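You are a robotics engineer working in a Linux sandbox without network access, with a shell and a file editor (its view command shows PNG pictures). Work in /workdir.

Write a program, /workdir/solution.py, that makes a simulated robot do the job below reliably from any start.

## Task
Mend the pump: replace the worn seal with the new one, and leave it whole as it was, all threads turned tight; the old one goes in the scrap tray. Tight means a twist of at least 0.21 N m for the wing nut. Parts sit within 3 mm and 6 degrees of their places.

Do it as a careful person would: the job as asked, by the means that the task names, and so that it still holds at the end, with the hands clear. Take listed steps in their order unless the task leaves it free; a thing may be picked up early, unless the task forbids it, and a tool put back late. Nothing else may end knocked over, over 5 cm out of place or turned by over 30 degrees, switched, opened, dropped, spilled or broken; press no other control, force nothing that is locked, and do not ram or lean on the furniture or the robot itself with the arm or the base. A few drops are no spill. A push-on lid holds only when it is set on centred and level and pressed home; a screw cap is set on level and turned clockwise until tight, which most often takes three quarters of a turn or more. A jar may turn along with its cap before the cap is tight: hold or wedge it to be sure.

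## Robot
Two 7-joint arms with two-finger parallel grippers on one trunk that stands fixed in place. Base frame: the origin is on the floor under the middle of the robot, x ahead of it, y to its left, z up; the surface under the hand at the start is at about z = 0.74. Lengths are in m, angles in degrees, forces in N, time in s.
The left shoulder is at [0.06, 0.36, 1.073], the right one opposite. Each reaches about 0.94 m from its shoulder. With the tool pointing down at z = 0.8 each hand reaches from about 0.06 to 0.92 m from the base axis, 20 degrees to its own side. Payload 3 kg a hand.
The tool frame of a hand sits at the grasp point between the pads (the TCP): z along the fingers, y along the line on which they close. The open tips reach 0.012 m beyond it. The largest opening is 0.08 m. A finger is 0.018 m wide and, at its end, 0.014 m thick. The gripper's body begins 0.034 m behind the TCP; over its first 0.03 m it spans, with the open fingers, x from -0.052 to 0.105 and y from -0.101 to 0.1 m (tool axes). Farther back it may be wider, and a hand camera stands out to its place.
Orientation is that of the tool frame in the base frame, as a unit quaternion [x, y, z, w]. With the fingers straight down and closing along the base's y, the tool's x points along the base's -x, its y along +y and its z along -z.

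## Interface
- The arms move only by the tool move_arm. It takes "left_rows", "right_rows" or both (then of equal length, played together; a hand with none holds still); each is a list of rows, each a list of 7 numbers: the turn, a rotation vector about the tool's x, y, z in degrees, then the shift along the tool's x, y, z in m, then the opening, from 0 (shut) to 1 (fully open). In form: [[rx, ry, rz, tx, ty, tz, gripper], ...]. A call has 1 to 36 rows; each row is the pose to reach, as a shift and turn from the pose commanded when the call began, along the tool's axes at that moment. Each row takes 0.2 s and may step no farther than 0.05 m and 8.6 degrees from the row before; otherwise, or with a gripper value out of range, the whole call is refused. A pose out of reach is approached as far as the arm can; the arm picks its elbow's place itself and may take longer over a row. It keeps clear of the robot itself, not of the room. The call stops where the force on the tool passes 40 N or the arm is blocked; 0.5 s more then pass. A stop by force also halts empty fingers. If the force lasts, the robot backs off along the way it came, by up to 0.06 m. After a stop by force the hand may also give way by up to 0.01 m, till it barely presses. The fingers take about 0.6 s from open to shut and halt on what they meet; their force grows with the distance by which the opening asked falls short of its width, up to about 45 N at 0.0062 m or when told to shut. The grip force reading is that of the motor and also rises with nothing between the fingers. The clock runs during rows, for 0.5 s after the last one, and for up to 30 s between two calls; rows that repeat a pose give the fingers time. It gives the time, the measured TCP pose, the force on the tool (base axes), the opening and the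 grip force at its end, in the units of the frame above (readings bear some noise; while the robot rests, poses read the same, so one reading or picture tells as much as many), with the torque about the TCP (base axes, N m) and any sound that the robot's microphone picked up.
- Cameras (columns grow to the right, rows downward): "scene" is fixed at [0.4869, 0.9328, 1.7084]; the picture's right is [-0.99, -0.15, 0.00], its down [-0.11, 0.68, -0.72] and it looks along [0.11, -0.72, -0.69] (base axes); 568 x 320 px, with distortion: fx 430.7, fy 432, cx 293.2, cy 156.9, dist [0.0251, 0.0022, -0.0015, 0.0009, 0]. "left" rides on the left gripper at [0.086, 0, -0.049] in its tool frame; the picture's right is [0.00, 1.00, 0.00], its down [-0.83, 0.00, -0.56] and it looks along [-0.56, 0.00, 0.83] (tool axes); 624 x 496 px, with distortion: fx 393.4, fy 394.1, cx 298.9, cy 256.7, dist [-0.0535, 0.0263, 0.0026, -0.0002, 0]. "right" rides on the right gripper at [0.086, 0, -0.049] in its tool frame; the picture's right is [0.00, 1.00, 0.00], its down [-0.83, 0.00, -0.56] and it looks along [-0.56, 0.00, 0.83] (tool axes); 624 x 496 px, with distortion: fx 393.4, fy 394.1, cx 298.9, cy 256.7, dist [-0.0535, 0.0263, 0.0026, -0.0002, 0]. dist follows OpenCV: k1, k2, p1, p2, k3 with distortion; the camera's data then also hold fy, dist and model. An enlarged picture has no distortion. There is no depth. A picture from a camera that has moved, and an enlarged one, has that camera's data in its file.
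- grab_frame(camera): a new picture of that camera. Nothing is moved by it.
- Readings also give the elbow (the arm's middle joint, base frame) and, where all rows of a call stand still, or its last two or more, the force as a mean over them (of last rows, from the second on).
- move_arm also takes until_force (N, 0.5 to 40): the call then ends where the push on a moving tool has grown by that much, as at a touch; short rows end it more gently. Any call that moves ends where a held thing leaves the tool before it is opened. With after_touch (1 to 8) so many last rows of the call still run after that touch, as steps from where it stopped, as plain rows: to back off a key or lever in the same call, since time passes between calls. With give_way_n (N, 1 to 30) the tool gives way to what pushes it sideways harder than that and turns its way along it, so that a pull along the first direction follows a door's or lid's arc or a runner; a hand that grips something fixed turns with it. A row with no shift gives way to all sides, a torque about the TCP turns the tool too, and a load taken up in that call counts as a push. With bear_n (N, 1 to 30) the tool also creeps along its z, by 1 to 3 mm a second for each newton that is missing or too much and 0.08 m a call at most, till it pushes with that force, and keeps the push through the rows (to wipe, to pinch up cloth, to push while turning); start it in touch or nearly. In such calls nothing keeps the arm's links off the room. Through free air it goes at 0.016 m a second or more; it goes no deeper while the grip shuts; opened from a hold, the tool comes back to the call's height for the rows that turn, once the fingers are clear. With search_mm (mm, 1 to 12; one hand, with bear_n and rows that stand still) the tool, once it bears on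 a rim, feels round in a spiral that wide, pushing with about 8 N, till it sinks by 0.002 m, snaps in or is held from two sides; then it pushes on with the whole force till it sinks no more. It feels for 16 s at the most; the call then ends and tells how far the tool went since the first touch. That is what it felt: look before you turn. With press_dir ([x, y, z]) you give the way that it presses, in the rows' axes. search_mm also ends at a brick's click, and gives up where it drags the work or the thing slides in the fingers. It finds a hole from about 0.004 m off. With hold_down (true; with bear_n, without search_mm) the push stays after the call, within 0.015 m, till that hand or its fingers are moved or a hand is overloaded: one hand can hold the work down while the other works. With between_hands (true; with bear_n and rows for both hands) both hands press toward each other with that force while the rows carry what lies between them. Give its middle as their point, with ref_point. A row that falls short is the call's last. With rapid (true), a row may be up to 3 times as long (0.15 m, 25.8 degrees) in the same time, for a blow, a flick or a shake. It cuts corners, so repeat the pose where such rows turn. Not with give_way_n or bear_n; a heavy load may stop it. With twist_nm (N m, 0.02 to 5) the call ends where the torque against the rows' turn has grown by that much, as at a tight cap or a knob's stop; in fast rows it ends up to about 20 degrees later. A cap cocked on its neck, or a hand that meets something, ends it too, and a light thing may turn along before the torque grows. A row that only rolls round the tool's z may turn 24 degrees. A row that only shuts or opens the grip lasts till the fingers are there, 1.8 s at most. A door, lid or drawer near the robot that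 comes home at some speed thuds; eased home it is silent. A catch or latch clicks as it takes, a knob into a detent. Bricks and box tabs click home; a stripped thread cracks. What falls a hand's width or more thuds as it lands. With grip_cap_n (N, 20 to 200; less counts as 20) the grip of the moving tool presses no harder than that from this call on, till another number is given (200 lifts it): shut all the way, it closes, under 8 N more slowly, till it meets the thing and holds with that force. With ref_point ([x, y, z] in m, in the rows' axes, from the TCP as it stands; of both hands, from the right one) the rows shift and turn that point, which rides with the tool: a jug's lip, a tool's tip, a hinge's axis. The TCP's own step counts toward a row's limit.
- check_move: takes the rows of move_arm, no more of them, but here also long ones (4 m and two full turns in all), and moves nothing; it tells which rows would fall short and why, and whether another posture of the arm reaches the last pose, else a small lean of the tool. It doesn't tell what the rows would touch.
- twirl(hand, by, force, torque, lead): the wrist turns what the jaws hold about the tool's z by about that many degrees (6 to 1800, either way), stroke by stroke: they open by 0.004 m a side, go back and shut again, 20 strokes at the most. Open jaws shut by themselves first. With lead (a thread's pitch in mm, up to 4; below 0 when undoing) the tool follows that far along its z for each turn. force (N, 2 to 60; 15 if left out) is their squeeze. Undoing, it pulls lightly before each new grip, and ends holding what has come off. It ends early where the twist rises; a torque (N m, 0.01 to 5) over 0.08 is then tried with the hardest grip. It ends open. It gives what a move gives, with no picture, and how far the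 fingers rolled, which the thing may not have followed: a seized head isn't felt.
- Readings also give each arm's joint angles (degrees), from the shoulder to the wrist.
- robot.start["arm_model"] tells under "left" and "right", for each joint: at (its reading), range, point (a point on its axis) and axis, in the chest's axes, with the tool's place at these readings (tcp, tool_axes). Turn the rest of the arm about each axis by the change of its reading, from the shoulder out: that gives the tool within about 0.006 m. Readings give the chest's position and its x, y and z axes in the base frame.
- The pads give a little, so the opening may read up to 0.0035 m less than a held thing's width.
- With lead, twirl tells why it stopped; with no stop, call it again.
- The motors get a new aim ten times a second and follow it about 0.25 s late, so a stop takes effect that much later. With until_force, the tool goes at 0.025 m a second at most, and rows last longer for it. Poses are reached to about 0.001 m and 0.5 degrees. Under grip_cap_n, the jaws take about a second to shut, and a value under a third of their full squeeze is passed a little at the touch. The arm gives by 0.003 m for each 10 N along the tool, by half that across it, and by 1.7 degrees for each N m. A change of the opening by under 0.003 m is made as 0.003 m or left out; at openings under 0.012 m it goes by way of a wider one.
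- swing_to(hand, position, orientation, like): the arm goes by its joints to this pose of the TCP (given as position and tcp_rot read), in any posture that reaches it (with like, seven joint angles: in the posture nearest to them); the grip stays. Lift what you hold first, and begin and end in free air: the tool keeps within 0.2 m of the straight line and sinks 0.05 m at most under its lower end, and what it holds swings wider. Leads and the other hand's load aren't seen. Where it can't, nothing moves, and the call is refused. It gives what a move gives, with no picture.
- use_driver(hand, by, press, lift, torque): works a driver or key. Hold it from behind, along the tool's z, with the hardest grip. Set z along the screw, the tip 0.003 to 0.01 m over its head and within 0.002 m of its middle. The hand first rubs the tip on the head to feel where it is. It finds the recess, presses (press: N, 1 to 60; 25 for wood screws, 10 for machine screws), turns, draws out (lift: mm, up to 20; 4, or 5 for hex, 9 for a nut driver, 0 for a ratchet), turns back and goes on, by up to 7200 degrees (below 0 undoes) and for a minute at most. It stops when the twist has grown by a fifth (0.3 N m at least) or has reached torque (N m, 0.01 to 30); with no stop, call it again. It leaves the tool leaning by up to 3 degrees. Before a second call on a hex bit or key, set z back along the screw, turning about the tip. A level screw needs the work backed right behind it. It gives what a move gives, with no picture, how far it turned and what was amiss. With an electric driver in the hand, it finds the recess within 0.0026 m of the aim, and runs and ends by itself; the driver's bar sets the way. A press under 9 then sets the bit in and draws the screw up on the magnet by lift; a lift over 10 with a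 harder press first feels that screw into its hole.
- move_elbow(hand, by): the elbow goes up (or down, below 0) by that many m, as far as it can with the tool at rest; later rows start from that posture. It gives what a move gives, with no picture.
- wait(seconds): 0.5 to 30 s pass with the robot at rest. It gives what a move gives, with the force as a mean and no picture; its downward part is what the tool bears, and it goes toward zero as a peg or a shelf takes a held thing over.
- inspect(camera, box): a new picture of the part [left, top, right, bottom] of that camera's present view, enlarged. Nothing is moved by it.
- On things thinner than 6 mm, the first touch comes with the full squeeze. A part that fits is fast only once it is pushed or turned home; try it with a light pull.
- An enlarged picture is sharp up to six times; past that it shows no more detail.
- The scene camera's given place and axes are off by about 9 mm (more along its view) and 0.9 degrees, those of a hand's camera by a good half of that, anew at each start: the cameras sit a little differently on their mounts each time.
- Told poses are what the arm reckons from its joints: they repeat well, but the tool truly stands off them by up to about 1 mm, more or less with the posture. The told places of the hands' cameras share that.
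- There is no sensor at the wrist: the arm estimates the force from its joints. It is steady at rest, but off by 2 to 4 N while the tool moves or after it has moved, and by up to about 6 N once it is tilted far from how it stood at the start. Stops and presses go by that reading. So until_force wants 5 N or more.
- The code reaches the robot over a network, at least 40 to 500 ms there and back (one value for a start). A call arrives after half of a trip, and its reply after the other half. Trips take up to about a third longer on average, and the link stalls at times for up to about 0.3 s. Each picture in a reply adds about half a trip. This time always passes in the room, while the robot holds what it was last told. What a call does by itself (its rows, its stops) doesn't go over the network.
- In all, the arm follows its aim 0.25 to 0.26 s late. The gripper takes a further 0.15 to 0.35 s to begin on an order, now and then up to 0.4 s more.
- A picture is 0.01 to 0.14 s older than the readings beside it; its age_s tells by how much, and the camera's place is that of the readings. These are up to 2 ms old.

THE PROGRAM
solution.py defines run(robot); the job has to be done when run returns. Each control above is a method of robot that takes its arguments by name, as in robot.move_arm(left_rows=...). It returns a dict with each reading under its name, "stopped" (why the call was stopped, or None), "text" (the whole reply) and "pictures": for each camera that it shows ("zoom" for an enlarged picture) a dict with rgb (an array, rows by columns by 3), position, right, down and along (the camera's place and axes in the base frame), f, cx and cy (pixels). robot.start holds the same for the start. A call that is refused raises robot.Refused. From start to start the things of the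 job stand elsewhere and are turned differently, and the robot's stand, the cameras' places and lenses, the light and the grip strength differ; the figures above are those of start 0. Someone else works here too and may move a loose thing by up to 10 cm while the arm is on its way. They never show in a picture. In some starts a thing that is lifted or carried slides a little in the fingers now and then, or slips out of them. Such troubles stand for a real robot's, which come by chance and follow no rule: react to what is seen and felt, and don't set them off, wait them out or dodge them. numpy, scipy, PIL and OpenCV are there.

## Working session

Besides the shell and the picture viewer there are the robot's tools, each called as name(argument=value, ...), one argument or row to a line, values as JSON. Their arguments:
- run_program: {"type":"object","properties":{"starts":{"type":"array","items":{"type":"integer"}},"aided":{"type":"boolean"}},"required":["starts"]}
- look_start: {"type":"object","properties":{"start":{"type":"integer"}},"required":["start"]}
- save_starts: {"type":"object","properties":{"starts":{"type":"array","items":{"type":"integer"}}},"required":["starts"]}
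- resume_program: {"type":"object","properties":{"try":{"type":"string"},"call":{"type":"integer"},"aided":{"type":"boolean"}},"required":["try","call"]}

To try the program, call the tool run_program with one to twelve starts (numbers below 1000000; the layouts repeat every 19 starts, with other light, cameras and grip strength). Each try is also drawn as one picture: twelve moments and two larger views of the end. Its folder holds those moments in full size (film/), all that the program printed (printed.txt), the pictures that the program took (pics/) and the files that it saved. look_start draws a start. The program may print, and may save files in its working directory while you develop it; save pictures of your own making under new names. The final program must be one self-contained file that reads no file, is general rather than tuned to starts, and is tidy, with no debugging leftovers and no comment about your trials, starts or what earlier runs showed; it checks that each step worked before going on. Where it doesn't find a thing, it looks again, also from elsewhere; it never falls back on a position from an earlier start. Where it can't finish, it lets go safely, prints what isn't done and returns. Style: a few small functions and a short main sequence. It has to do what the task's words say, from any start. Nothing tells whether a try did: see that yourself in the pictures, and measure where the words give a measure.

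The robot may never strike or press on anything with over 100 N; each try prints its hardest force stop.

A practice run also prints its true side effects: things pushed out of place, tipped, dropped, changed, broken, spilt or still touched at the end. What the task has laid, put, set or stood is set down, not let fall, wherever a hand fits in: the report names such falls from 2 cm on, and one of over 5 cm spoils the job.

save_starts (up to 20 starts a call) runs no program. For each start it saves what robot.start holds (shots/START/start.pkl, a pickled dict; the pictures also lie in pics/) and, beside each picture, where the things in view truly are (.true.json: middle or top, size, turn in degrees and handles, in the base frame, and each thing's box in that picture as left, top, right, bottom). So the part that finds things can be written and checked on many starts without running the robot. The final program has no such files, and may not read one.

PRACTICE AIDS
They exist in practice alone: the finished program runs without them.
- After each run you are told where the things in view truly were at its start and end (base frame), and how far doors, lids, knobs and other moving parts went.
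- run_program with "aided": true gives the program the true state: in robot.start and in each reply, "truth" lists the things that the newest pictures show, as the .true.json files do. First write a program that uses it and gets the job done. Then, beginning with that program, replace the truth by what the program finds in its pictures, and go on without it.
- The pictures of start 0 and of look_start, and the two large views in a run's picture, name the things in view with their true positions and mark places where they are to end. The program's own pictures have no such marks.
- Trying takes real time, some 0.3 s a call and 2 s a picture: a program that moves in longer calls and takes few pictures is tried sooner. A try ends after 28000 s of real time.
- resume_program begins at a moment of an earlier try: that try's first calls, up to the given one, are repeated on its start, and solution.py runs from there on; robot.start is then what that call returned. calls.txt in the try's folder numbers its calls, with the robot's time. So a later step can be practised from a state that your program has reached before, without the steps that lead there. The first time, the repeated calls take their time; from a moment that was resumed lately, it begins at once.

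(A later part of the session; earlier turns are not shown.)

```bash
cd /workdir/dev; cat p2_arm.py; cat p3_bench.py
```

```text
# Moving. An aim is x, y, z of the TCP, the tool's lean about x and y, and its yaw.

DOWN = frame(turn=(0, 180, 0))
TIP = 0.0125
LEANS = (0, 10, -10, 20, -20, 30, 40)  # about the line on which the fingers close; above 0 the camera goes up
PALM = Shape([np.vstack([box((-22, 22), (-100, 100), (-34,)), box((-33, 33), (-102, 102), (-50, -100))]),
              box((-52, -25), (-18, 18), (-34, -80)), box((68, 105), (-18, 18), (-34, -75)),
              box((30, 70), (-6, 6), (-55, -90)), lathe((55, -100), (65, -260), sides=8)], spacing=8)
FINGER = Shape([np.vstack([box((-9, 9), (0, 14), (12,)), box((-10, 10), (0, 20.5), (-12,))]),
                np.vstack([box((-10, 10), (7, 20.5), (-12,)), box((-11, 11), (12, 26.5), (-34,))])], spacing=3)


def tool_pose(aim):
    return frame(aim[:3], (aim[3], aim[4], 0)) @ upright(yaw=aim[5]) @ DOWN


def aim_of(pose, near):
    """The aim for a tool pose, with the yaw that is nearest to a given one."""
    axis = np.cross((0, 0, -1), pose[:3, 2])
    lean = axis / (np.linalg.norm(axis) + 1e-12) * np.degrees(np.arccos(np.clip(-pose[2, 2], -1, 1)))
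    yaw = yaw_of(frame(turn=-lean) @ pose @ DOWN)
    return np.array([*pose[:3, 3], *lean[:2], near + (yaw - near + 180) % 360 - 180])


def leaning(yaw, lean):
    return upright(yaw=yaw) @ frame(turn=(0, lean, 0)) @ DOWN


def dip(lean):
    """How far the fingers reach below the TCP."""
    return TIP * np.cos(np.radians(lean)) + 0.009 * abs(np.sin(np.radians(lean)))


def shifted(aim, x=0.0, y=0.0, z=0.0, yaw=0.0):
    return np.asarray(aim) + (x, y, z, 0, 0, yaw)


def backed(aim, distance):
    return shifted(aim, *(-distance * tool_pose(aim)[:3, 2]))


def line(start, end, step=0.04, turn=7.0):
    """Evenly spaced aims after start, up to end."""
    change = end - start
    count = max(np.linalg.norm(change[:3]) / step, (np.linalg.norm(change[3:5]) + abs(change[5])) / turn, 1)
    return list(np.linspace(start, end, int(np.ceil(count - 1e-6)) + 1)[1:])


class Arm:
    def __init__(self, robot, side):
        self.robot, self.side, self.reply = robot, side, robot.start
        self.sign = 1 if side == 'left' else -1
        self.aim, self.opening = aim_of(self.pose(), 0), 0.08
        self.home = np.array([0.36, 0.42 * self.sign, 1.08, 0, 0, 0])
        self.shoulder = robot.start['chest position'] + np.array(robot.start['arm_model'][side]['point'][1])
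        self.lens, self.mount = View(robot.start['pictures'][side]), np.eye(4)
        self.lens.told = between(self.pose(), self.lens.told)
        self.load, self.hold = None, None

    def read(self, what):
        return np.array(self.reply[f'{self.side}_{what}'], float)

    def pose(self):
        return frame(self.read('position'), Rotation.from_quat(self.read('tcp_rot')).as_rotvec(degrees=True))

    def aim_for(self, pose):
        return aim_of(pose, -60 * self.sign)

    def reaches(self, aim):
        """Whether the wrist can turn so far, and the upper arm and forearm span the way to it."""
        axis = tool_pose(aim)[:3, 2]
        way = aim[:3] - 0.207 * axis - self.shoulder
        span = np.hypot(way @ axis, np.linalg.norm(np.cross(way, axis)) - 0.088)
        return 0.25 < span < 0.709 and -200 <= aim[5] * self.sign <= 80

    def pieces(self, aim, opening):
        tool = tool_pose(aim)
        pieces = [Thing('palm', PALM, pose=tool)]
        if self.load:
            pieces.append(replace(self.load, pose=tool @ self.hold))
        return pieces + [Thing('finger', FINGER, pose=tool @ upright(yaw=turn) @ upright(y=opening / 2))
                         for turn in (0, 180)]

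    def call(self, control, **arguments):
        """Use a control that moves the arm. Tells whether it ran to its end, and checks that the load is still held."""
        try:
            self.reply = getattr(self.robot, control)(**arguments)
        except self.robot.Refused as refusal:
            self.aim = self.aim_for(self.pose())
            raise Trouble(f'the {self.side} arm refused a move: {refusal}') from None
        if self.reply['stopped']:
            self.aim = self.aim_for(self.pose())
        if self.load and self.opening == 0 and self.read('finger_gap') < self.load.width / 2:
            thing, self.load = self.load, None
            thing.pose = self.pose() @ self.hold
            raise Trouble(f'the {thing.name} left the fingers')
        return not self.reply['stopped']

    def play(self, steps, **guards):
        """Go through pairs of aim and opening. Tells whether the arm got to the end of them."""
        for first in range(0, len(steps), 36):
            start, rows, turn = tool_pose(self.aim), [], np.zeros(3)
            for self.aim, self.opening in steps[first:first + 36]:
                change = between(start, tool_pose(self.aim))
                before, turn = turn, turn_of(change)
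                if np.linalg.norm(turn - before) > 180:
                    turn -= 360 * turn / np.linalg.norm(turn)
                rows.append([float(value) for value in (*turn, *change[:3, 3], min(1, self.opening / 0.08))])
            if not self.call('move_arm', **{f'{self.side}_rows': rows}, **guards):
                return False
        return True

    def move(self, *aims, opening=None, step=0.04, turn=7.0, **guards):
        opening = self.opening if opening is None else opening
        aims = [self.aim, *map(np.array, aims)]
        path = [aim for start, end in zip(aims, aims[1:]) for aim in line(start, end, step, turn)]
        return self.play([(aim, opening) for aim in path + aims[-1:]], **guards)

    def go(self, *aims, **how):
        """Move through free air, and check that the hand arrives."""
        if not self.move(*aims, **how) or np.linalg.norm(self.read('position') - self.aim[:3]) > 0.006:
            self.aim = self.aim_for(self.pose())
            raise Trouble(f'the {self.side} hand did not get to its aim: {self.reply["stopped"] or "out of reach"}')

    def settle(self, aim):
        """Go to an aim, and be rid of the small drift that stops leave in the commanded pose."""
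        self.go(aim)
        turn = Rotation.from_matrix(tool_pose(aim)[:3, :3]).as_quat()
        self.call('swing_to', hand=self.side, position=aim[:3].tolist(), orientation=turn.tolist(),
                  like=self.read('joint angles').tolist())

    def lower(self, aim, force=8):
        """Move slowly to an aim. Tells whether the way was free; a touch counts when it is felt twice."""
        return any(self.move(aim, step=0.003, until_force=force) for _ in range(2))

    def grip(self, opening):
        self.play([(self.aim, opening)] * 2)
        return float(self.read('finger_gap'))

    def look(self, point=None, radius=None, blockers=()):
        """An enlarged picture of a ball around a point, or of all that the camera sees."""
        size = np.array(self.lens.log.shape[1::-1])
        middle = half = size / 2
        if point is not None:
            point = carry(np.linalg.inv(self.pose()), point)
            self.lens.mount = self.mount
            distance = np.linalg.norm(point - self.lens.eye())
            half = half * np.clip(1.15 * self.lens.f * radius / distance / half[1], 1 / 6, 1)
            middle = np.clip(self.lens.project(point), half, size - half)
        corners = [int(value) for value in (*(middle - half), *(middle + half))]
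        picture = self.robot.inspect(camera=self.side, box=corners)['pictures']['zoom']
        _, *own = self.pieces(self.aim_for(self.pose()), self.read('finger_gap'))
        view = View(picture, self.mount, [*blockers, *own])
        view.told[:3, 3] = (self.pose() @ self.lens.told)[:3, 3]
        return view

    def check_hold(self):
        """See how the load sits: it may have turned as the fingers shut, or slid in them since."""
        thing, pose = self.load, self.pose() @ self.hold
        view = self.look(carry(pose, thing.shape.middle), thing.shape.radius + 0.006)
        view.blockers = view.blockers[-2:]
        slides = box((0,), (0,), np.arange(-0.008, 0.0021, 0.0005))
        agreement, pose = refine(view, thing, best_pose(view, thing.shape, [pose], slides, 0.0005)[1], (2,))
        if agreement < SEEN - 0.1:
            raise Trouble(f'the {thing.name} sits askew in the fingers')
        self.hold = between(self.pose(), pose)


# The bench: where things are, and where a hand has room

class Bench:
    def __init__(self, robot):
        self.left, self.right = Arm(robot, 'left'), Arm(robot, 'right')
        self.things = make_things()
        self.pump = self.things['pump']
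        self.height, self.wood, self.views, self.misses = 0.74, None, [], []

    def partner(self, arm):
        return self.right if arm is self.left else self.left

    def others(self, *but):
        but = (*but, self.left.load, self.right.load)
        return [thing for thing in self.things.values() if thing.pose is not None and thing not in but]

    def seat(self, part):
        return self.pump.pose @ part.seat

    def on_pump(self, part):
        """Whether a part is on its shaft or stud, at whatever height."""
        offset = between(self.seat(part), part.pose)
        return np.linalg.norm(offset[:2, 3]) < 0.004 and offset[2, 3] > -0.004 and tilt_of(offset) < 20

    def stands(self, thing):
        return tilt_of(thing.pose) < 1 and abs(thing.pose[2, 3] - self.height) < 0.001

    def room(self, arm, aim, opening, *but):
        """The least distance from a hand and its load to the things, and from its body to the bench."""
        least = min(0.02, carry(tool_pose(aim), PALM.corners)[:, 2].min() - self.height)
        for a, b in product(arm.pieces(aim, opening), self.others(*but)):
            if b.distance(a.middle) - a.shape.radius < least and a.distance(b.middle) - b.shape.radius < least:
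                least = min(least, *(d.distance(carry(c.pose, c.shape.skin)).min() for c, d in ((a, b), (b, a))))
        return least

    def raised(self, arm, aim, opening):
        """An aim, raised till the hand and its load pass over all things."""
        lift = 0
        for a, b in product(arm.pieces(aim, opening), self.others()):
            if np.linalg.norm((a.middle - b.middle)[:2]) < a.shape.radius + b.shape.radius + 0.02:
                for c, d, way in ((a, b, 0.4), (b, a, -0.4)):
                    points = carry(between(d.pose, c.pose), c.shape.skin)
                    lift = max(lift, 0.4 * d.shape.passage(points, way * d.pose[2:3, :3], 0.01).max())
        return shifted(aim, z=lift)

    def travel(self, arm, aim, opening=None):
        """Go to an aim over whatever is in the way: an empty hand high, a load low and gently."""
        other = self.partner(arm)
        if aim is not arm.home and np.abs(other.aim - other.home).max() > 0.01:
            self.travel(other, other.home)
        gap = max(arm.read('finger_gap'), opening or 0)
        path = np.array([arm.aim, *line(arm.aim, aim, 0.025 if arm.load else 0.04)])
        path[:, 2] = self.height + arm.load.grip + 0.025 if arm.load else np.maximum(path[:, 2], self.height + 0.08)
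        heights = np.pad([self.raised(arm, place, gap)[2] for place in path], 1, mode='edge')
        path[:, 2] = np.max([heights[:-2], heights[1:-1], heights[2:]], axis=0)
        arm.go(*path, aim, opening=opening, step=0.025 if arm.load else 0.048)

    def sight(self, arm, thing, span=0.008):
        """Whether a thing shows near where it is thought to be. If so, its pose is brought up to date."""
        agreement, pose = spot(arm.look(thing.middle, thing.shape.radius + span, self.others(thing)), thing, span)
        if agreement > SEEN:
            thing.pose = pose
        return agreement > SEEN


# Looking for a thing that has fallen or was moved

def resting_places(bench, thing, span):
    """Where within span a thing may have come to rest, on the bench or on other things, the nearest first."""
    level = (*thing.pose[:2, 3], bench.height) + grid(span, 0.006)
    places = [level]
    for other in bench.others(thing):
        near = level[np.linalg.norm((level - other.middle)[:, :2], axis=1) < other.shape.radius]
        for top in other.shape.tops:
            above = near + (0, 0, other.pose[2, 3] + top - bench.height)
            places.append(above[other.distance(above - (0, 0, 0.001)) < 0])
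    places = np.vstack(places)
    for other in bench.others(thing):
        places = places[other.distance(places + (0, 0, 0.004)) > 0.002]
    if thing.seat is not None:
        places = np.vstack([places, carry(bench.seat(thing), box((0,), (0,), np.arange(0, 0.04, 0.003)))])
    return places[np.argsort(np.linalg.norm((places - thing.middle)[:, :2], axis=1))]


def lookout(bench, arm, thing, yaw, height):
    """Bring a hand to where its camera looks at a thing from one side, or as near to that as it gets."""
    aim = np.array([*carry(upright(*thing.middle[:2], bench.height, yaw), (0.05 - height / 2, 0, height)), 0, 0, yaw])
    while not arm.reaches(aim) or bench.room(arm, aim, 0.08) < 0.02:
        aim[:3] += 0.05 * (arm.home[:3] - aim[:3])
    bench.travel(arm, aim, 0.08)


def scan(bench, arm, thing, span):
    """Look closely at each spot in view that is not bare wood. Gives the likeliest finds with their pictures."""
    shape, others, finds = thing.shape, bench.others(thing), []
    view, places, step = arm.look(blockers=others), resting_places(bench, thing, span), shape.radius / 14
    big = shape.radius > 0.04
    places = places[view.tinted(replace(thing, pose=np.eye(4)), bench.wood, places) if big
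                    else view.busy(places + shape.middle)]
    places = places[view.shows(places[:, None] + ring(0.007, shape.middle[2] * 2, sides=4)).sum(axis=1) > 1]
    while len(places) and len(finds) < 25 and not any(agreement > 0.62 for agreement, *_ in finds):
        near = np.linalg.norm(places - places[0], axis=1) < 0.04
        middle, tile, places = places[near].mean(axis=0), places[near], places[~near]
        view = arm.look(middle + shape.middle, 0.03 + shape.radius, others)
        shifts = (tile[:, None] - middle + grid(0.0022, step)).reshape(-1, 3)
        _, pose = best_pose(view, shape, [frame(middle) @ pose for pose in thing.attitudes()], shifts, step)
        pose = fit([view], shape, fit([view], shape, pose, 1.5 * step), step, (0, 1, 3, 4, 5))
        finds.append((view.agreement(shape, pose), replace(thing, pose=pose), view))
    return [find[1:] for find in sorted(finds, key=lambda find: -find[0])[:3] if find[0] > SEEN - 0.05]


def confirm(bench, arm, thing, find, view, yaws):
    """Check a find from other sides. If it holds, the thing gets its pose."""
    for yaw in yaws:
        lookout(bench, arm, find, yaw, 0.19)
        views = [view, arm.look(find.middle, find.shape.radius + 0.015, bench.others(thing))]
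        pose = triangulate(views, find, 0.012, find.shape.radius / 12, range(6))
        agreements = [each.agreement(find.shape, pose) for each in views]
        tinted = not thing.tint or any(each.tinted(replace(find, pose=pose), bench.wood) for each in views)
        if np.mean(agreements) > SEEN and min(agreements) > SEEN - 0.1 and tinted:
            if tilt_of(pose) < 8 and abs(pose[2, 3] - bench.height) < 0.002:
                pose = upright(*pose[:2, 3], bench.height, yaw_of(pose))
            thing.pose = pose
            return True
    return False


def hunt(bench, thing):
    """Look for a thing from all sides, first near where it was last and then farther off."""
    arm = bench.left if thing.pose[1, 3] > -0.1 else bench.right
    yaws = list(arm.sign * np.array([0, -90, 75, -180]))
    for span, yaw in product((0.12, 0.35), yaws):
        lookout(bench, arm, thing, yaw, 0.25)
        for find, view in scan(bench, arm, thing, span):
            if confirm(bench, arm, thing, find, view, sorted(set(yaws) - {yaw}, key=lambda each: abs(each - yaw))[:2]):
                return
    raise Lost(f'the {thing.name} is nowhere to be seen')


# Picking up and setting down

def cheapest(bench, choices, opening, *but):
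    """Of triples of cost, arm and aim, the cheapest that is in reach, leaves room and has not failed before."""
    best = (np.inf, None, None)
    for cost, arm, aim in sorted(choices, key=lambda choice: choice[0]):
        if cost < best[0] and arm.reaches(aim) and arm.reaches(backed(aim, HOVER)):
            rooms = np.array([bench.room(arm, backed(aim, back), opening, *but) for back in (0, 0.01, 0.03, HOVER)])
            cost += 4000 * np.maximum(0, 0.012 - rooms).sum()
            cost += 60 * sum(np.all(np.abs(aim - miss) < (0.01, 0.01, 0.01, 5, 5, 25)) for miss in bench.misses)
            if rooms.min() > 0.001 and cost < best[0]:
                best = (cost, arm, aim)
    return best[1:]


def grasps(thing):
    """Tool poses at which the fingers shut across a thing's axis, with their leans."""
    tilt, yaw = tilt_of(thing.pose), yaw_of(thing.pose)
    step = 180 if thing.shape is NUT or 40 < tilt < 140 else 10
    if 40 < tilt < 140:
        yaw = np.degrees(np.arctan2(thing.pose[1, 2], thing.pose[0, 2]))
    if tilt < 40:
        tips = carry(thing.pose, (0, 0, thing.grip - 0.008)) - (0, 0, TIP - 0.008)
    else:
        tips = (*thing.middle[:2], carry(thing.pose, thing.shape.corners)[:, 2].min() + 0.002)
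    return [(frame(tips) @ upright(z=dip(lean)) @ leaning(yaw + turn, lean), lean)
            for turn, lean in product(range(0, 360, step), LEANS)]


def choose_grasp(bench, thing, first):
    """An arm, the first if it can, and an aim at which it sees a thing and takes it as squarely as may be."""
    choices, top = [], thing.middle + ring(0.006, thing.shape.middle[2], sides=4)
    for arm, (tool, lean) in product((first, bench.partner(first)), grasps(thing)):
        aim, eye = arm.aim_for(tool), carry(tool, arm.lens.eye() - (0, 0, HOVER))
        if arm.reaches(aim) and not any(other.hides(top, eye).sum() > 1 for other in bench.others(thing)):
            cost = 3 * tilt_of(between(tool @ DOWN, thing.pose)) + 40 * (lean != 0) + abs(aim[5] + 20 * arm.sign) / 10
            choices.append((cost + 150 * (arm is not first), arm, aim))
    arm, aim = cheapest(bench, choices, thing.opening, thing)
    if arm is None:
        raise Trouble(f'no hand can get at the {thing.name}')
    return arm, aim


def take(bench, arm, thing, aim):
    """Look at a thing from just short of an aim, and shut the fingers on it."""
    hold = between(tool_pose(aim), thing.pose)
    bench.misses.append(aim)
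    bench.travel(arm, backed(aim, HOVER), thing.opening)
    if not bench.sight(arm, thing):
        raise Trouble(f'the {thing.name} is not where it was')
    aim = aim_of(thing.pose @ np.linalg.inv(hold), aim[5])
    arm.settle(backed(aim, 0.022))
    if not arm.lower(aim) or not thing.width - 0.002 < arm.grip(0) < thing.opening - 0.003:
        let_go(arm, thing)
        raise Trouble(f'the fingers missed the {thing.name}')
    arm.load, arm.hold = thing, hold
    bench.misses.clear()


def let_go(arm, thing):
    arm.load = None
    arm.grip(max(arm.read('finger_gap'), thing.width) + thing.play)
    arm.move(backed(arm.aim, HOVER))


def free_places(bench, arm, then):
    """Places on bare bench with room all round and in an arm's reach: first the near ones with a free way there."""
    shape, places = arm.load.shape, bench.pump.pose[:3, 3] + grid(0.3, 0.02)
    for other in bench.others():
        tall = max(*other.shape.tops, *shape.tops) > 0.04
        places = places[other.distance(places + (0, 0, 0.003)) > (0.085 if tall else 0.035) + shape.radius]
    costs = np.linalg.norm(places[:, :2] - arm.aim[:2] + (0.1, 0), axis=1)
    for other in bench.others(bench.pump):
        ways = np.linspace(arm.aim[:2], places[:, :2], 20) - other.middle[:2]
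        costs += 0.1 * (np.linalg.norm(ways, axis=2).min(axis=0) < min(other.shape.radius, 0.07) + shape.radius)
    for place in places[np.argsort(costs)]:
        around = place + ring(shape.radius + 0.02, 0)
        tints = (sample(view.log, view.project(around)) - bench.wood for view in bench.views if view.shows(around).all())
        reached = (then.reaches(np.array([*place + margin, 0, 0, 0])) for margin in ((0.03, 0, 0.015), (-0.04, 0, 0.1)))
        if all(reached) and any(np.quantile(np.ptp(tint, axis=1), 0.9) < 0.3 for tint in tints):
            yield place


def landings(arm):
    """Tool poses at which a load rests at the origin, with what each costs: least where it is upright."""
    for lean in LEANS:
        held = leaning(0, lean) @ arm.hold
        lowest = min(carry(held, arm.load.shape.corners)[:, 2].min(), -dip(lean) - 0.001)
        for turn in range(-180, 81, 20):
            tool = upright(yaw=turn * arm.sign) @ upright(-held[0, 3], -held[1, 3], -lowest) @ leaning(0, lean)
            yield 3 * tilt_of(held) + abs(turn + 20) / 10, arm.aim_for(tool)


def set_down(bench, arm, places, *but):
    """Carry a load to the first of some places that the hand can get to, and leave it standing there."""
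    thing, options = arm.load, list(landings(arm))
    opening = arm.read('finger_gap') + thing.play
    for place in places:
        _, aim = cheapest(bench, [(cost, arm, shifted(aim, *place)) for cost, aim in options], opening, *but)
        if aim is not None:
            break
    else:
        raise Trouble(f'there is no place for the {thing.name}')
    bench.travel(arm, shifted(aim, z=0.018))
    landed = arm.lower(shifted(aim, z=-0.0005), 14 if thing.shape is COVER else 7)
    pose = arm.pose() @ arm.hold
    thing.pose = upright(*pose[:2, 3], place[2], yaw_of(pose))
    landed = tilt_of(pose) < 8 and (landed or arm.aim[2] < aim[2] + 0.005)
    let_go(arm, thing)
    if not (landed and bench.sight(arm, thing)):
        hunt(bench, thing)


def park(bench, arm, then):
    set_down(bench, arm, free_places(bench, arm, then))


def pick(bench, thing, first):
    """Lift a thing from wherever it is. Gives the arm, and whether it holds the thing squarely."""
    arm, aim = choose_grasp(bench, thing, first)
    square = bench.stands(thing) and np.abs(aim[3:5]).max() < 1
    take(bench, arm, thing, aim)
    arm.go(backed(arm.aim, 0.025), step=0.015)
    return arm, square


def fetch(bench, arm, thing):
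    """Take a thing squarely. If it has toppled, or is hard to get at, it is first stood on bare bench."""
    for _ in range(5):
        taker, square = pick(bench, thing, arm)
        if square and taker is arm:
            return
        park(bench, taker, arm)
    raise Trouble(f'the {thing.name} cannot be taken squarely')
```

```bash
cd /workdir/dev; cat p4_job.py; cat p9_log.py inj.py build.sh tape.py resume.sh
```

```text
# Getting to know the bench

def agreement(views, thing):
    return np.mean([view.agreement(thing.shape, thing.pose) for view in views])


def find_pump(bench):
    left, pump = bench.left, replace(bench.pump, shape=WHOLE_PUMP, symmetry=90, pose=upright(0.65, 0.1, bench.height))
    for x, y in ((0.38, 0.3), (0.38, 0.0), (0.54, 0.1)):
        bench.travel(left, np.array([x, y, 1.1, 0, 0, 0]))
        bench.views.insert(0, left.look())
    bench.wood = np.median(bench.views[0].log, axis=(0, 1))
    for view in bench.views:
        score, pose = search(view, pump, 0.35, bench.wood)
        if score > 0.33:
            return replace(pump, pose=pose)
    raise Lost('the pump is nowhere to be seen')


def feel_height(left, pump):
    """The height of the bench, from a touch on the top of the pump."""
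    top = np.array([*carry(pump.pose, (0, 0, max(pump.shape.tops) + TIP)), 0, 0, 20])
    left.go(shifted(top, z=0.012), opening=0.022)
    if left.lower(shifted(top, z=-0.015), 5):
        raise Trouble('the top of the pump cannot be felt')
    height = left.read('position')[2] - TIP - max(pump.shape.tops)
    left.go(shifted(top, z=0.05))
    return height


def calibrate_left(bench, pump):
    """Fit the pump's pose and the left camera's mount to pictures of the pump from all round."""
    left, views = bench.left, []
    for x, y, z, yaw in ((-0.06, -0.13, 0.32, 0), (-0.06, 0.13, 0.32, 0), (-0.03, 0.03, 0.2, 70), (-0.04, 0, 0.2, 0),
                         (0, -0.03, 0.2, -80), (0, 0, 0.21, -170), (0, 0, 0.16, -110), (0, 0, 0.16, 20)):
        left.move([*(pump.pose[:3, 3] + (x, y, z)), 0, 0, yaw])
        views.append(left.look(pump.middle, 0.2 if z > 0.3 else 0.09))
    pump.pose = triangulate(views, pump, 0.025, 0.004, (0, 1, 5), calibrate=True)
    pump.pose = max((pump.pose @ upright(yaw=turn) for turn in range(0, 360, 90)),
                    key=lambda pose: agreement(views, replace(pump, pose=pose)))
    pump.pose[2, 3] = bench.height = feel_height(left, pump)
    pump.pose = triangulate(views, pump, 0.025, 0.004, (0, 1, 5), calibrate=True)
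    if agreement(views, pump) < 0.45:
        raise Trouble('the pictures do not show the pump clearly')
    bench.views += views[:2]
    for each in (left, *bench.views):
        each.mount = views[0].mount


def calibrate_right(bench, pump):
    views = []
    for x, y, yaw in ((-0.05, -0.17, 80), (-0.14, -0.1, 50), (-0.14, -0.1, 15)):
        bench.travel(bench.right, np.array([*(pump.pose[:3, 3] + (x, y, 0.22)), 0, 0, yaw]))
        views.append(bench.right.look(pump.middle, 0.11))
    triangulate(views, pump, 0.025, 0.004, (), calibrate=True)
    bench.right.mount = views[0].mount


def survey(bench):
    pump = find_pump(bench)
    calibrate_left(bench, pump)
    bench.pump.pose = pump.pose
    for part in bench.things.values():
        if part.seat is not None and part.name != 'new seal':
            part.pose = bench.seat(part)
    for name, ahead in (('leaflet', 0.15), ('tray', 0), ('new seal', 0)):
        thing = bench.things[name]
        thing.pose = upright(*pump.pose[:3, 3] + (ahead, 0, 0))
        for view in bench.views:
            view.blockers = [*map(replace, bench.others(thing)), *view.blockers[-2:]]
        seen, pose = max((spot(view, thing, 0.33, bench.wood) for view in bench.views[:1] + bench.views[3:]),
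                         key=lambda find: find[0])
        if seen > SEEN:
            thing.pose = pose
        else:
            hunt(bench, thing)
    calibrate_right(bench, pump)


# Taking the pump apart

def over(part, yaw, height=0.0):
    """The aim at which a part is gripped from straight above, or one that much higher."""
    return np.array([*carry(part.pose, (0, 0, part.grip + height)), 0, 0, yaw])


def wing_yaw(nut, least):
    """The yaw, from the least one on, at which the fingers lie along a nut's wings."""
    return least + (yaw_of(nut.pose) - least) % 180


def seated(bench, part):
    """Whether the left camera shows a part at its place in the pump."""
    seat = bench.seat(part)
    part.pose = seat @ upright(yaw=yaw_of(between(seat, part.pose)))
    return bench.sight(bench.left, part, 0.004) and np.linalg.norm(part.pose[:3, 3] - seat[:3, 3]) < 0.002


def stroke_end(nut):
    """The higher yaw of a nut's strokes: there the fingers open past the casing's neck, not against it."""
    outward = np.degrees(np.arctan2(nut.seat[1, 3], nut.seat[0, 3]))
    return np.clip((outward + 60) % 180 - 60, -20, 80)


def stroke(start, yaw):
    """Steps that turn a nut to a yaw and follow its thread."""
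    end = shifted(start, z=PITCH * (yaw - start[5]) / 360, yaw=yaw - start[5])
    return [(aim, 0) for aim in line(start, end, turn=22.5)]


def regrip(start, yaw, gap):
    """Steps that let go of a nut, swing back over its wings and shut on it again at another yaw."""
    end = shifted(start, yaw=yaw - start[5])
    swing = [shifted(start, z=0.018), *line(shifted(start, z=0.018), shifted(end, z=0.018), turn=22.5)]
    return [(start, 0)] + [(aim, gap) for aim in (start, *swing, swing[-1], end, end)] + [(end, 0)]


def comes_along(arm, steps):
    """Run steps and then pull a little. Tells whether the hand rose, or what it holds is fast."""
    pulled = shifted(steps[-1][0], z=0.0045)
    if not arm.play(steps + [(pulled, 0)]):
        raise Trouble(f'the {arm.load.name} jams: {arm.reply["stopped"]}')
    return arm.read('position')[2] > pulled[2] - 0.0015


def unscrew(bench, nut):
    left, end, seat = bench.left, stroke_end(nut), bench.seat(nut)
    bench.travel(left, over(nut, wing_yaw(nut, end - 200), HOVER), nut.opening)
    bench.sight(left, nut)
    take(bench, left, nut, over(nut, wing_yaw(nut, end - 200)))
    steps = [(shifted(left.aim, *(seat[:2, 3] - left.aim[:2])), 0)]
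    for _ in range(20):
        steps += stroke(steps[-1][0], end)
        if steps[-1][0][2] < seat[2, 3] + nut.grip + THREAD - 0.0005:
            left.play(steps)
        elif comes_along(left, steps):
            return
        steps = regrip(steps[-1][0], end - 180, nut.opening)
    let_go(left, nut)
    raise Trouble(f'the {nut.name} does not come off')


def lift(bench, height):
    """Draw the left hand's load up its shaft or studs, till its foot is at a height over the bench."""
    left, part = bench.left, bench.left.load
    if not left.move(shifted(left.aim, z=bench.height + height + part.grip - left.aim[2]), step=0.004):
        let_go(left, part)
        raise Trouble(f'the {part.name} is stuck')


def pull_off(bench, part):
    take(bench, bench.left, part, over(part, -20))
    lift(bench, 0.1)


def prise_off(bench, impeller):
    """Lift the impeller off the shaft's hexagon, and rock it till the seal that clings under it lets go."""
    left = bench.left
    seals = [seal for seal in bench.others() if seal.shape is SEAL and bench.on_pump(seal)]
    take(bench, left, impeller, over(impeller, -20))
    for angle in (12, 14, 16):
        lift(bench, 0.084)
        pivot = upright(z=impeller.grip - 0.003)
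        rocks = [tool_pose(left.aim) @ pivot @ frame(turn=(turn, 0, 0)) @ np.linalg.inv(pivot) for turn in (angle, -angle)]
        left.move(*map(left.aim_for, rocks), left.aim, turn=4)
        lift(bench, 0.103)
        if all(seated(bench, seal) for seal in seals):
            return
    lift(bench, 0.064)
    let_go(left, impeller)
    raise Trouble('the seal does not let go of the impeller')


def remove(bench, part, then=None):
    """Get a part off the pump and onto the bench, in reach of the arm that needs it next."""
    then = then or bench.left
    if bench.on_pump(part):
        {NUT: unscrew, IMPELLER: prise_off}.get(part.shape, pull_off)(bench, part)
        park(bench, bench.left, then)
    elif bench.pump.distance(part.middle) < 0.03 + part.shape.radius:
        park(bench, pick(bench, part, bench.left)[0], then)


def in_tray(tray, thing):
    return np.all(np.abs(carry(np.linalg.inv(tray.pose), thing.middle)) < (0.044, 0.033, 0.02))


def scrap(bench, seal):
    tray = bench.things['tray']
    if in_tray(tray, seal):
        return
    arm = bench.left if bench.left.reaches(np.array([*tray.middle + (0.02, 0, 0), 0, 0, 0])) else bench.right
    if arm is bench.left and bench.on_pump(seal):
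        pull_off(bench, seal)
    else:
        remove(bench, seal, arm)
        fetch(bench, arm, seal)
    set_down(bench, arm, carry(tray.pose, sorted(grid(0.015, 0.015) + (0, 0, 0.004), key=np.linalg.norm)), tray)
    if not bench.sight(arm, tray, 0.015):
        hunt(bench, tray)
    if not in_tray(tray, seal):
        raise Trouble(f'the {seal.name} is not in the tray')


# Putting it together

def seating(bench, part, yaw):
    """The aim, as near to a yaw as the part allows, at which the left hand holds it on its seat."""
    aims = [bench.left.aim_for(bench.seat(part) @ upright(yaw=turn) @ np.linalg.inv(bench.left.hold))
            for turn in range(0, 360, {IMPELLER: 60, COVER: 360}.get(part.shape, 1))]
    return min(aims, key=lambda aim: abs(aim[5] - yaw))


def bring(bench, part, height, yaw=-20):
    """Fetch a part and hold it over its seat, its foot at a height over the bench. Gives the aim that seats it."""
    left = bench.left
    if bench.on_pump(part):
        remove(bench, part)
    fetch(bench, left, part)
    bench.travel(left, shifted(seating(bench, part, yaw), z=height - part.seat[2, 3]))
    left.check_hold()
    aim = seating(bench, part, yaw)
    left.settle(shifted(aim, z=height - part.seat[2, 3]))
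    return aim


def leave(bench, part):
    """Let go of a part in the pump, and see that it sits at its place."""
    part.pose = bench.left.pose() @ bench.left.hold
    let_go(bench.left, part)
    if not seated(bench, part):
        raise Trouble(f'the {part.name} is not in its place')


def slide_on(bench, part):
    left = bench.left
    aim = bring(bench, part, 0.101)
    left.lower(shifted(aim, z=-0.001), 14)
    if left.read('position')[2] > aim[2] + 0.005:
        raise Trouble(f'the {part.name} does not go home')
    leave(bench, part)


def press_on(bench, part):
    left = bench.left
    aim = bring(bench, part, 0.101)
    left.lower(aim, 10)
    for depth in np.arange(0.006, 0.022, 0.0015):
        if not left.move(shifted(aim, z=-depth), step=0.002) or left.reply.get('heard'):
            break
    if comes_along(left, [(aim, 0)]):
        raise Trouble(f'the {part.name} does not go home')
    left.move(aim)
    leave(bench, part)


def run_down(left, nut, steps, bottom):
    """Turn a nut stroke by stroke till the twist rises near the bottom of its thread, or twice in one stroke."""
    for _ in range(16):
        start, end = steps[-1][0], steps[-1][0][5]
        left.play(regrip(start, end + 180, nut.opening))
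        steps = stroke(left.aim, end)
        if not left.play(steps, twist_nm=0.35):
            if steps[-1][0][2] < bottom or not left.play(stroke(left.aim, end), twist_nm=0.35):
                return


def tighten(bench, nut):
    """Take a nut by its wings and turn it till the twist is well over what is asked."""
    left = bench.left
    for _ in range(3):
        aim = over(nut, wing_yaw(nut, -100), 0.009)
        left.settle(backed(aim, 0.02))
        left.lower(aim)
        left.grip(0)
        enough = max(0, left.read('wrist_torque')[2]) + TIGHT
        while left.aim[5] > -195 and left.read('wrist_torque')[2] < enough:
            left.move(shifted(left.aim, yaw=-5))
        tight = left.read('wrist_torque')[2] >= enough
        nut.pose = bench.seat(nut) @ upright(yaw=left.aim[5])
        let_go(left, nut)
        if tight and seated(bench, nut):
            return
    raise Trouble(f'the {nut.name} does not get tight')


def screw_on(bench, nut):
    left = bench.left
    home = bring(bench, nut, 0.098, stroke_end(nut))
    start = shifted(home, z=THREAD - 0.0002)
    left.lower(start, 10)
    steps = stroke(start, start[5] - 180)
    if comes_along(left, steps):
        raise Trouble(f'the {nut.name} does not take the thread')
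    run_down(left, nut, steps, home[2] + 0.0005)
    leave(bench, nut)
    tighten(bench, nut)


# The job

def persist(step, bench, part):
    """Do a step. After a trouble put down what is held, look for the part and begin the step again."""
    for attempt in range(10):
        try:
            for arm in (bench.left, bench.right):
                if arm.load:
                    park(bench, arm, bench.left)
            if attempt:
                hunt(bench, part)
            return step(bench, part)
        except Lost:
            raise
        except Trouble as trouble:
            print('Trying again:', trouble)
    raise Trouble(f'too many troubles with the {part.name}')


def withdraw(bench):
    """Put down whatever is still held, and take both hands away."""
    for arm in (bench.left, bench.right):
        with suppress(Trouble):
            if arm.load:
                park(bench, arm, arm)
        with suppress(Trouble):
            if arm.load:
                arm.lower(shifted(arm.aim, z=bench.height - arm.aim[2]))
                let_go(arm, arm.load)
        with suppress(Trouble):
            bench.travel(arm, arm.home)


NUTS = ['wing nut 1', 'wing nut 2', 'wing nut 3']
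STEPS = [*((remove, name) for name in (*NUTS, 'casing', 'retainer', 'impeller')), (scrap, 'worn seal'),
         (slide_on, 'new seal'), (slide_on, 'impeller'), (press_on, 'retainer'), (slide_on, 'casing'),
         *((screw_on, name) for name in reversed(NUTS))]


def run(robot):
    bench, steps = Bench(robot), list(STEPS)
    try:
        survey(bench)
        while steps:
            step, name = steps[0]
            persist(step, bench, bench.things[name])
            steps.pop(0)
        print('The pump is mended and the worn seal is in the tray.')
    except Trouble as trouble:
        print(f'Stopped because {trouble}. Not done:', '; '.join(f'{step.__name__} {name}' for step, name in steps))
    withdraw(bench)


# ---- development log, not part of the final program
np.set_printoptions(precision=4, suppress=True, linewidth=200)
import sys as _sys
_N = [0]
_print = print
_LOG = []
def print(*a, **k):
    if not _LOG: _LOG.append(open('log.txt', 'w'))
    _print(*a, **k, file=_LOG[0], flush=True)
    if not str(a[0]).startswith(' '): _print('%d' % _N[0], *a, **k)
import pickle as _pk
REPLAY = None
def _read(path):
    out = []
    with open(path + '/log.pkl', 'rb') as f:
        try:
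            while True: out.append(_pk.load(f))
        except EOFError: return out
class _Tape:
    def __init__(self, robot):
        self.robot, self.Refused, self.out = robot, robot.Refused, open('log.pkl', 'wb')
        self.old = _read('/workdir/runs/' + REPLAY[0])[:REPLAY[1] + 1] if REPLAY else []
        self.start = self.call('start', {})
    def call(self, name, k):
        if self.old:
            n0, k0, r = self.old.pop(0)
            if n0 != name: raise SystemExit('replay diverges at %d: %s vs %s' % (_N[0] + 1, n0, name))
            for key in k:
                if key.endswith('rows') and (np.shape(k[key]) != np.shape(k0.get(key)) or np.abs((np.array(k[key]) - k0[key]) * [1, 1, 1, 1000, 1000, 1000, 10]).max() > 0.3): print('  !! replay differs at', _N[0] + 1)
            r = {**r, 'pictures': {c: {**p, 'rgb': cv2.imdecode(p['rgb'], 1)} for c, p in r.get('pictures', {}).items()}}
        else:
            r = self.robot.start if name == 'start' else getattr(self.robot, name)(**k)
        _pk.dump((name, k, {**r, 'pictures': {c: {**p, 'rgb': cv2.imencode('.png', np.asarray(p['rgb']))[1]} for c, p in (r.get('pictures') or {}).items()}}), self.out); self.out.flush()
        return r
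    def __getattr__(self, name): return lambda **k: self.call(name, k)
INJECT = {}
_RNG = []
def _inject(robot, k):
    """Open the fingers in the middle of a carry, as a stand-in for a slip."""
    f = _sys._getframe(2)
    while f and f.f_code.co_name != 'travel': f = f.f_back
    if not f or not f.f_locals['arm'].load: return None
    arm = f.f_locals['arm']; name = arm.load.name.rstrip(' 123')
    if not _RNG: _RNG.append(np.random.default_rng(int(np.asarray(robot.start['pictures']['left']['rgb'])[::7, ::7].sum())))
    rng = _RNG[0]; key = arm.side + '_rows'; rows = [list(r) for r in k[key]]
    p, left = INJECT.get(name, (0, 0))
    if rng.random() >= p or left == 0 or len(rows) < 7: return None
    INJECT[name] = (p, left - 1)
    at = int(rng.integers(0, len(rows) - 4)); rows = rows[:at + 5]
    for row in rows[at:]: row[6] = (arm.load.width + 0.007) / 0.08
    r = robot.move_arm(**{key: rows}); _N[0] += 1
    print('inject %s at row %d of %d' % (arm.load.name, at, len(k[key])), np.round(r[arm.side + '_position'], 3), r.get('heard') or '')
    r = robot.move_arm(**{key: [[0, 0, 0, 0, 0, 0, 0]] * 2})
    return {**r, 'stopped': 'injected'}
class _Proxy:
    def __init__(self, robot): self.robot = _Tape(robot); self.start, self.Refused = self.robot.start, robot.Refused
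    def move_arm(self, **k):
        r = _inject(self.robot, k) or self.robot.move_arm(**k); _N[0] += 1
        s = 'left' if 'left_rows' in k else 'right'; f = _sys._getframe(2); names = []
        while f and len(names) < 2:
            if f.f_code.co_name not in ('play', 'move', 'go', 'call', '<genexpr>'): names.append(f.f_code.co_name)
            f = f.f_back
        q = Rotation.from_quat(r[s + '_tcp_rot']).as_matrix(); P = np.eye(4); P[:3, :3] = q
        print('  %d %.0fs %s %s n%d' % (_N[0], r['clock'], s[0], '<'.join(names), len(k[s + '_rows'])), np.array(r[s + '_position']), aim_of(P, -60 if s == 'left' else 60)[3:].round(1), 'F', r[s + '_wrist_force'], 'Tz', r[s + '_wrist_torque'][2], 'gap', r[s + '_finger_gap'], r.get('heard') or '', (r['stopped'] or '')[:110])
        return r
    def swing_to(self, **k):
        r = self.robot.swing_to(**k); _N[0] += 1
        print('  %d swing err' % _N[0], ((np.array(r[k['hand'] + '_position']) - k['position']) * 1000).round(1), r['stopped'] or '')
        return r
    def inspect(self, **k):
        r = self.robot.inspect(**k); _N[0] += 1
        _TRUTH['t'] = r.get('truth') or []
        return r
def _p(pose): return '%s yaw %.1f tilt %.0f' % (pose[:3, 3], yaw_of(pose), tilt_of(pose))
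_spot = spot
def spot(view, thing, span, *a):
    r = _spot(view, thing, span, *a)
    print('    %d spot %s span %.3f agree %.2f' % (_N[0], thing.name, span, r[0]), _p(r[1]), 'moved', ((r[1][:3, 3] - thing.pose[:3, 3]) * 1000).round(1), _T(thing.name, r[1]))
    return r
_tri = triangulate
def triangulate(views, thing, span, reach, free, calibrate=False):
    p = _tri(views, thing, span, reach, free, calibrate)
    print('    %d' % _N[0], 'calib' if calibrate else 'confirm ' + thing.name, _p(p), *(('mount', views[0].mount[:3, 3] * 1000, turn_of(views[0].mount)) if calibrate else ()), np.round([v.agreement(thing.shape, p) for v in views], 2), '' if calibrate else _T(thing.name, p))
    return p
_scan = scan
def scan(bench, arm, thing, span):
    n = _N[0]; r = _scan(bench, arm, thing, span)
    print('    %d scan %s span %.2f tiles %d:' % (_N[0], thing.name, span, _N[0] - n - 1), *('%.2f %s;' % (v.agreement(f.shape, f.pose), _p(f.pose)) for f, v in r))
    return r
_hunt = hunt
def hunt(bench, thing):
    n = _N[0]; print('  %d hunt %s from' % (n, thing.name), _p(thing.pose)); _hunt(bench, thing)
    print('found %s' % thing.name, (thing.middle * 1000).round(), 'tilt %.0f' % tilt_of(thing.pose), 'in %d calls' % (_N[0] - n), _T(thing.name, thing.pose))
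_TRUTH = {}
_refine = refine
def refine(view, thing, pose, free):
    r = _refine(view, thing, pose, free)
    if free == (2,): print('    %d held %s agree %.2f' % (_N[0], thing.name, r[0]), _p(r[1]), _T(thing.name, r[1]))
    return r
_ch = Arm.check_hold
def _check_hold(self):
    h = self.hold; _ch(self); d = between(h, self.hold)
    print('    %d hold changed' % _N[0], (d[:3, 3] * 1000).round(2), 'yaw %.1f' % yaw_of(d))
Arm.check_hold = _check_hold
def _T(name, pose):
    c = [t for t in _TRUTH.get('t', []) if 'centre' in t and name.rstrip(' 123') in t['name'] and not (name == 'impeller' and 'retainer' in t['name'])]
    if not c: return ''
    t = min(c, key=lambda t: np.linalg.norm(t['centre'] - pose[:3, 3]))
    return 'TRUE %s yaw %s tilt %s' % (t['centre'], t.get('yaw'), t.get('tilt'))
_run = run
def run(robot):
    _run(_Proxy(robot))
INJECT = {'wing nut': (.25, 2), 'casing': (.3, 1), 'retainer': (.5, 2), 'impeller': (.4, 1), 'worn seal': (.6, 2), 'new seal': (.6, 2)}
#!/bin/bash
cd /workdir/dev; cat p1_vision.py p2_arm.py p3_bench.py p4_job.py "$@" > ../solution.py; python3 -m pyflakes ../solution.py 2>/dev/null; python3 -c "exec(open('/workdir/solution.py').read()); make_things()"; wc -l ../solution.py
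import pickle, numpy as np, cv2
from scipy.spatial.transform import Rotation
def read(run):
    out = []
    with open(f'/workdir/runs/{run}/log.pkl', 'rb') as f:
        try:
            while True: out.append(pickle.load(f))
        except EOFError: return out
def yaw(r, s='left'):
    R = Rotation.from_quat(r[s + '_tcp_rot']).as_matrix()
    return np.degrees(np.arctan2(-R[1, 0], -R[0, 0]))

import re
G = {}
def load(extra=''):
    src = ''.join(open('/workdir/dev/' + f).read() for f in ('p1_vision.py', 'p2_arm.py', 'p3_bench.py', 'p4_job.py')) + extra
    exec(src, G); return G
def pic(p): return {**p, 'rgb': cv2.imdecode(p['rgb'], 1)}
class Run:
    """Views of a run, made as the program makes them."""
    def __init__(self, run):
        self.t = read(run); self.log = open(f'/workdir/runs/{run}/log.txt').read()
        st = dict(self.t[0][2]); st['pictures'] = {c: pic(p) for c, p in st['pictures'].items()}
        self.start = st
        class R: start = st
        self.bench = G['Bench'](R)
        m = re.findall(r'calib \[(.*?)\] yaw (\S+) tilt \S+ mount \[(.*?)\] \[(.*?)\]', self.log)
        f = lambda s: np.array(s.split(), float)
        self.bench.left.mount = G['frame'](f(m[1][2]) / 1000, f(m[1][3])); self.bench.right.mount = G['frame'](f(m[-1][2]) / 1000, f(m[-1][3]))
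        self.bench.pump.pose = G['upright'](*f(m[1][0]), float(m[1][1])); self.bench.height = f(m[1][0])[2]
    def view(self, n, blockers=()):
        side = self.t[n][1]['camera']; arm = getattr(self.bench, side)
        arm.reply = next(r for name, k, r in self.t[n::-1] if side + '_position' in r)
        _, *own = arm.pieces(arm.aim_for(arm.pose()), arm.read('finger_gap'))
        v = G['View'](pic(self.t[n][2]['pictures']['zoom']), arm.mount, [*blockers, *own])
        v.told[:3, 3] = (arm.pose() @ arm.lens.told)[:3, 3]
        v.truth = self.t[n][2].get('truth') or []; v.tool = arm.pose()
        return v
    def spots(self, pat):
        for m in re.finditer(r'(\d+) spot (%s) span (\S+) agree (\S+) \[(.*?)\] yaw (\S+) tilt (\S+).*?(?:TRUE (\[.*?\]) yaw (\S+) .*)?$' % pat, self.log, re.M):
            yield int(m[1]), m[2], G['upright'](*np.array(m[5].split(), float), float(m[6])), float(m[4]), m[9] and float(m[9])
def overlay(v, shape, pose, k=2):
    im = np.clip(np.exp(v.log) - 12, 0, 255).astype(np.uint8)[..., ::-1]
    im = cv2.resize(im, None, fx=k, fy=k, interpolation=cv2.INTER_CUBIC)
    pts, px, _ = v.outline(shape, pose)
    for p, s in zip(px, v.shows(pts, pose)): cv2.circle(im, tuple(np.round((p + .5) * k - .5).astype(int).tolist()), 1, (0, 255, 0) if s else (0, 0, 255), -1)
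    return im
def mont(ims, cols=3, w=620):
    ims = [cv2.resize(i, (w, int(w * .795)), interpolation=cv2.INTER_AREA) for i in ims]
    while len(ims) % cols: ims.append(ims[0] * 0)
    cv2.imwrite('/tmp/m.png', np.vstack([np.hstack(ims[k:k + cols]) for k in range(0, len(ims), cols)]))
#!/bin/bash
# resume.sh RUN CALL: build a solution that replays the tape up to CALL and then goes on live
cd /workdir/dev; echo "REPLAY = ('$1', $2)" > /tmp/rep.py; ./build.sh p9_log.py /tmp/rep.py
```

```bash
cd /workdir/dev; ./build.sh p9_log.py
```

```text
1319 ../solution.py
```

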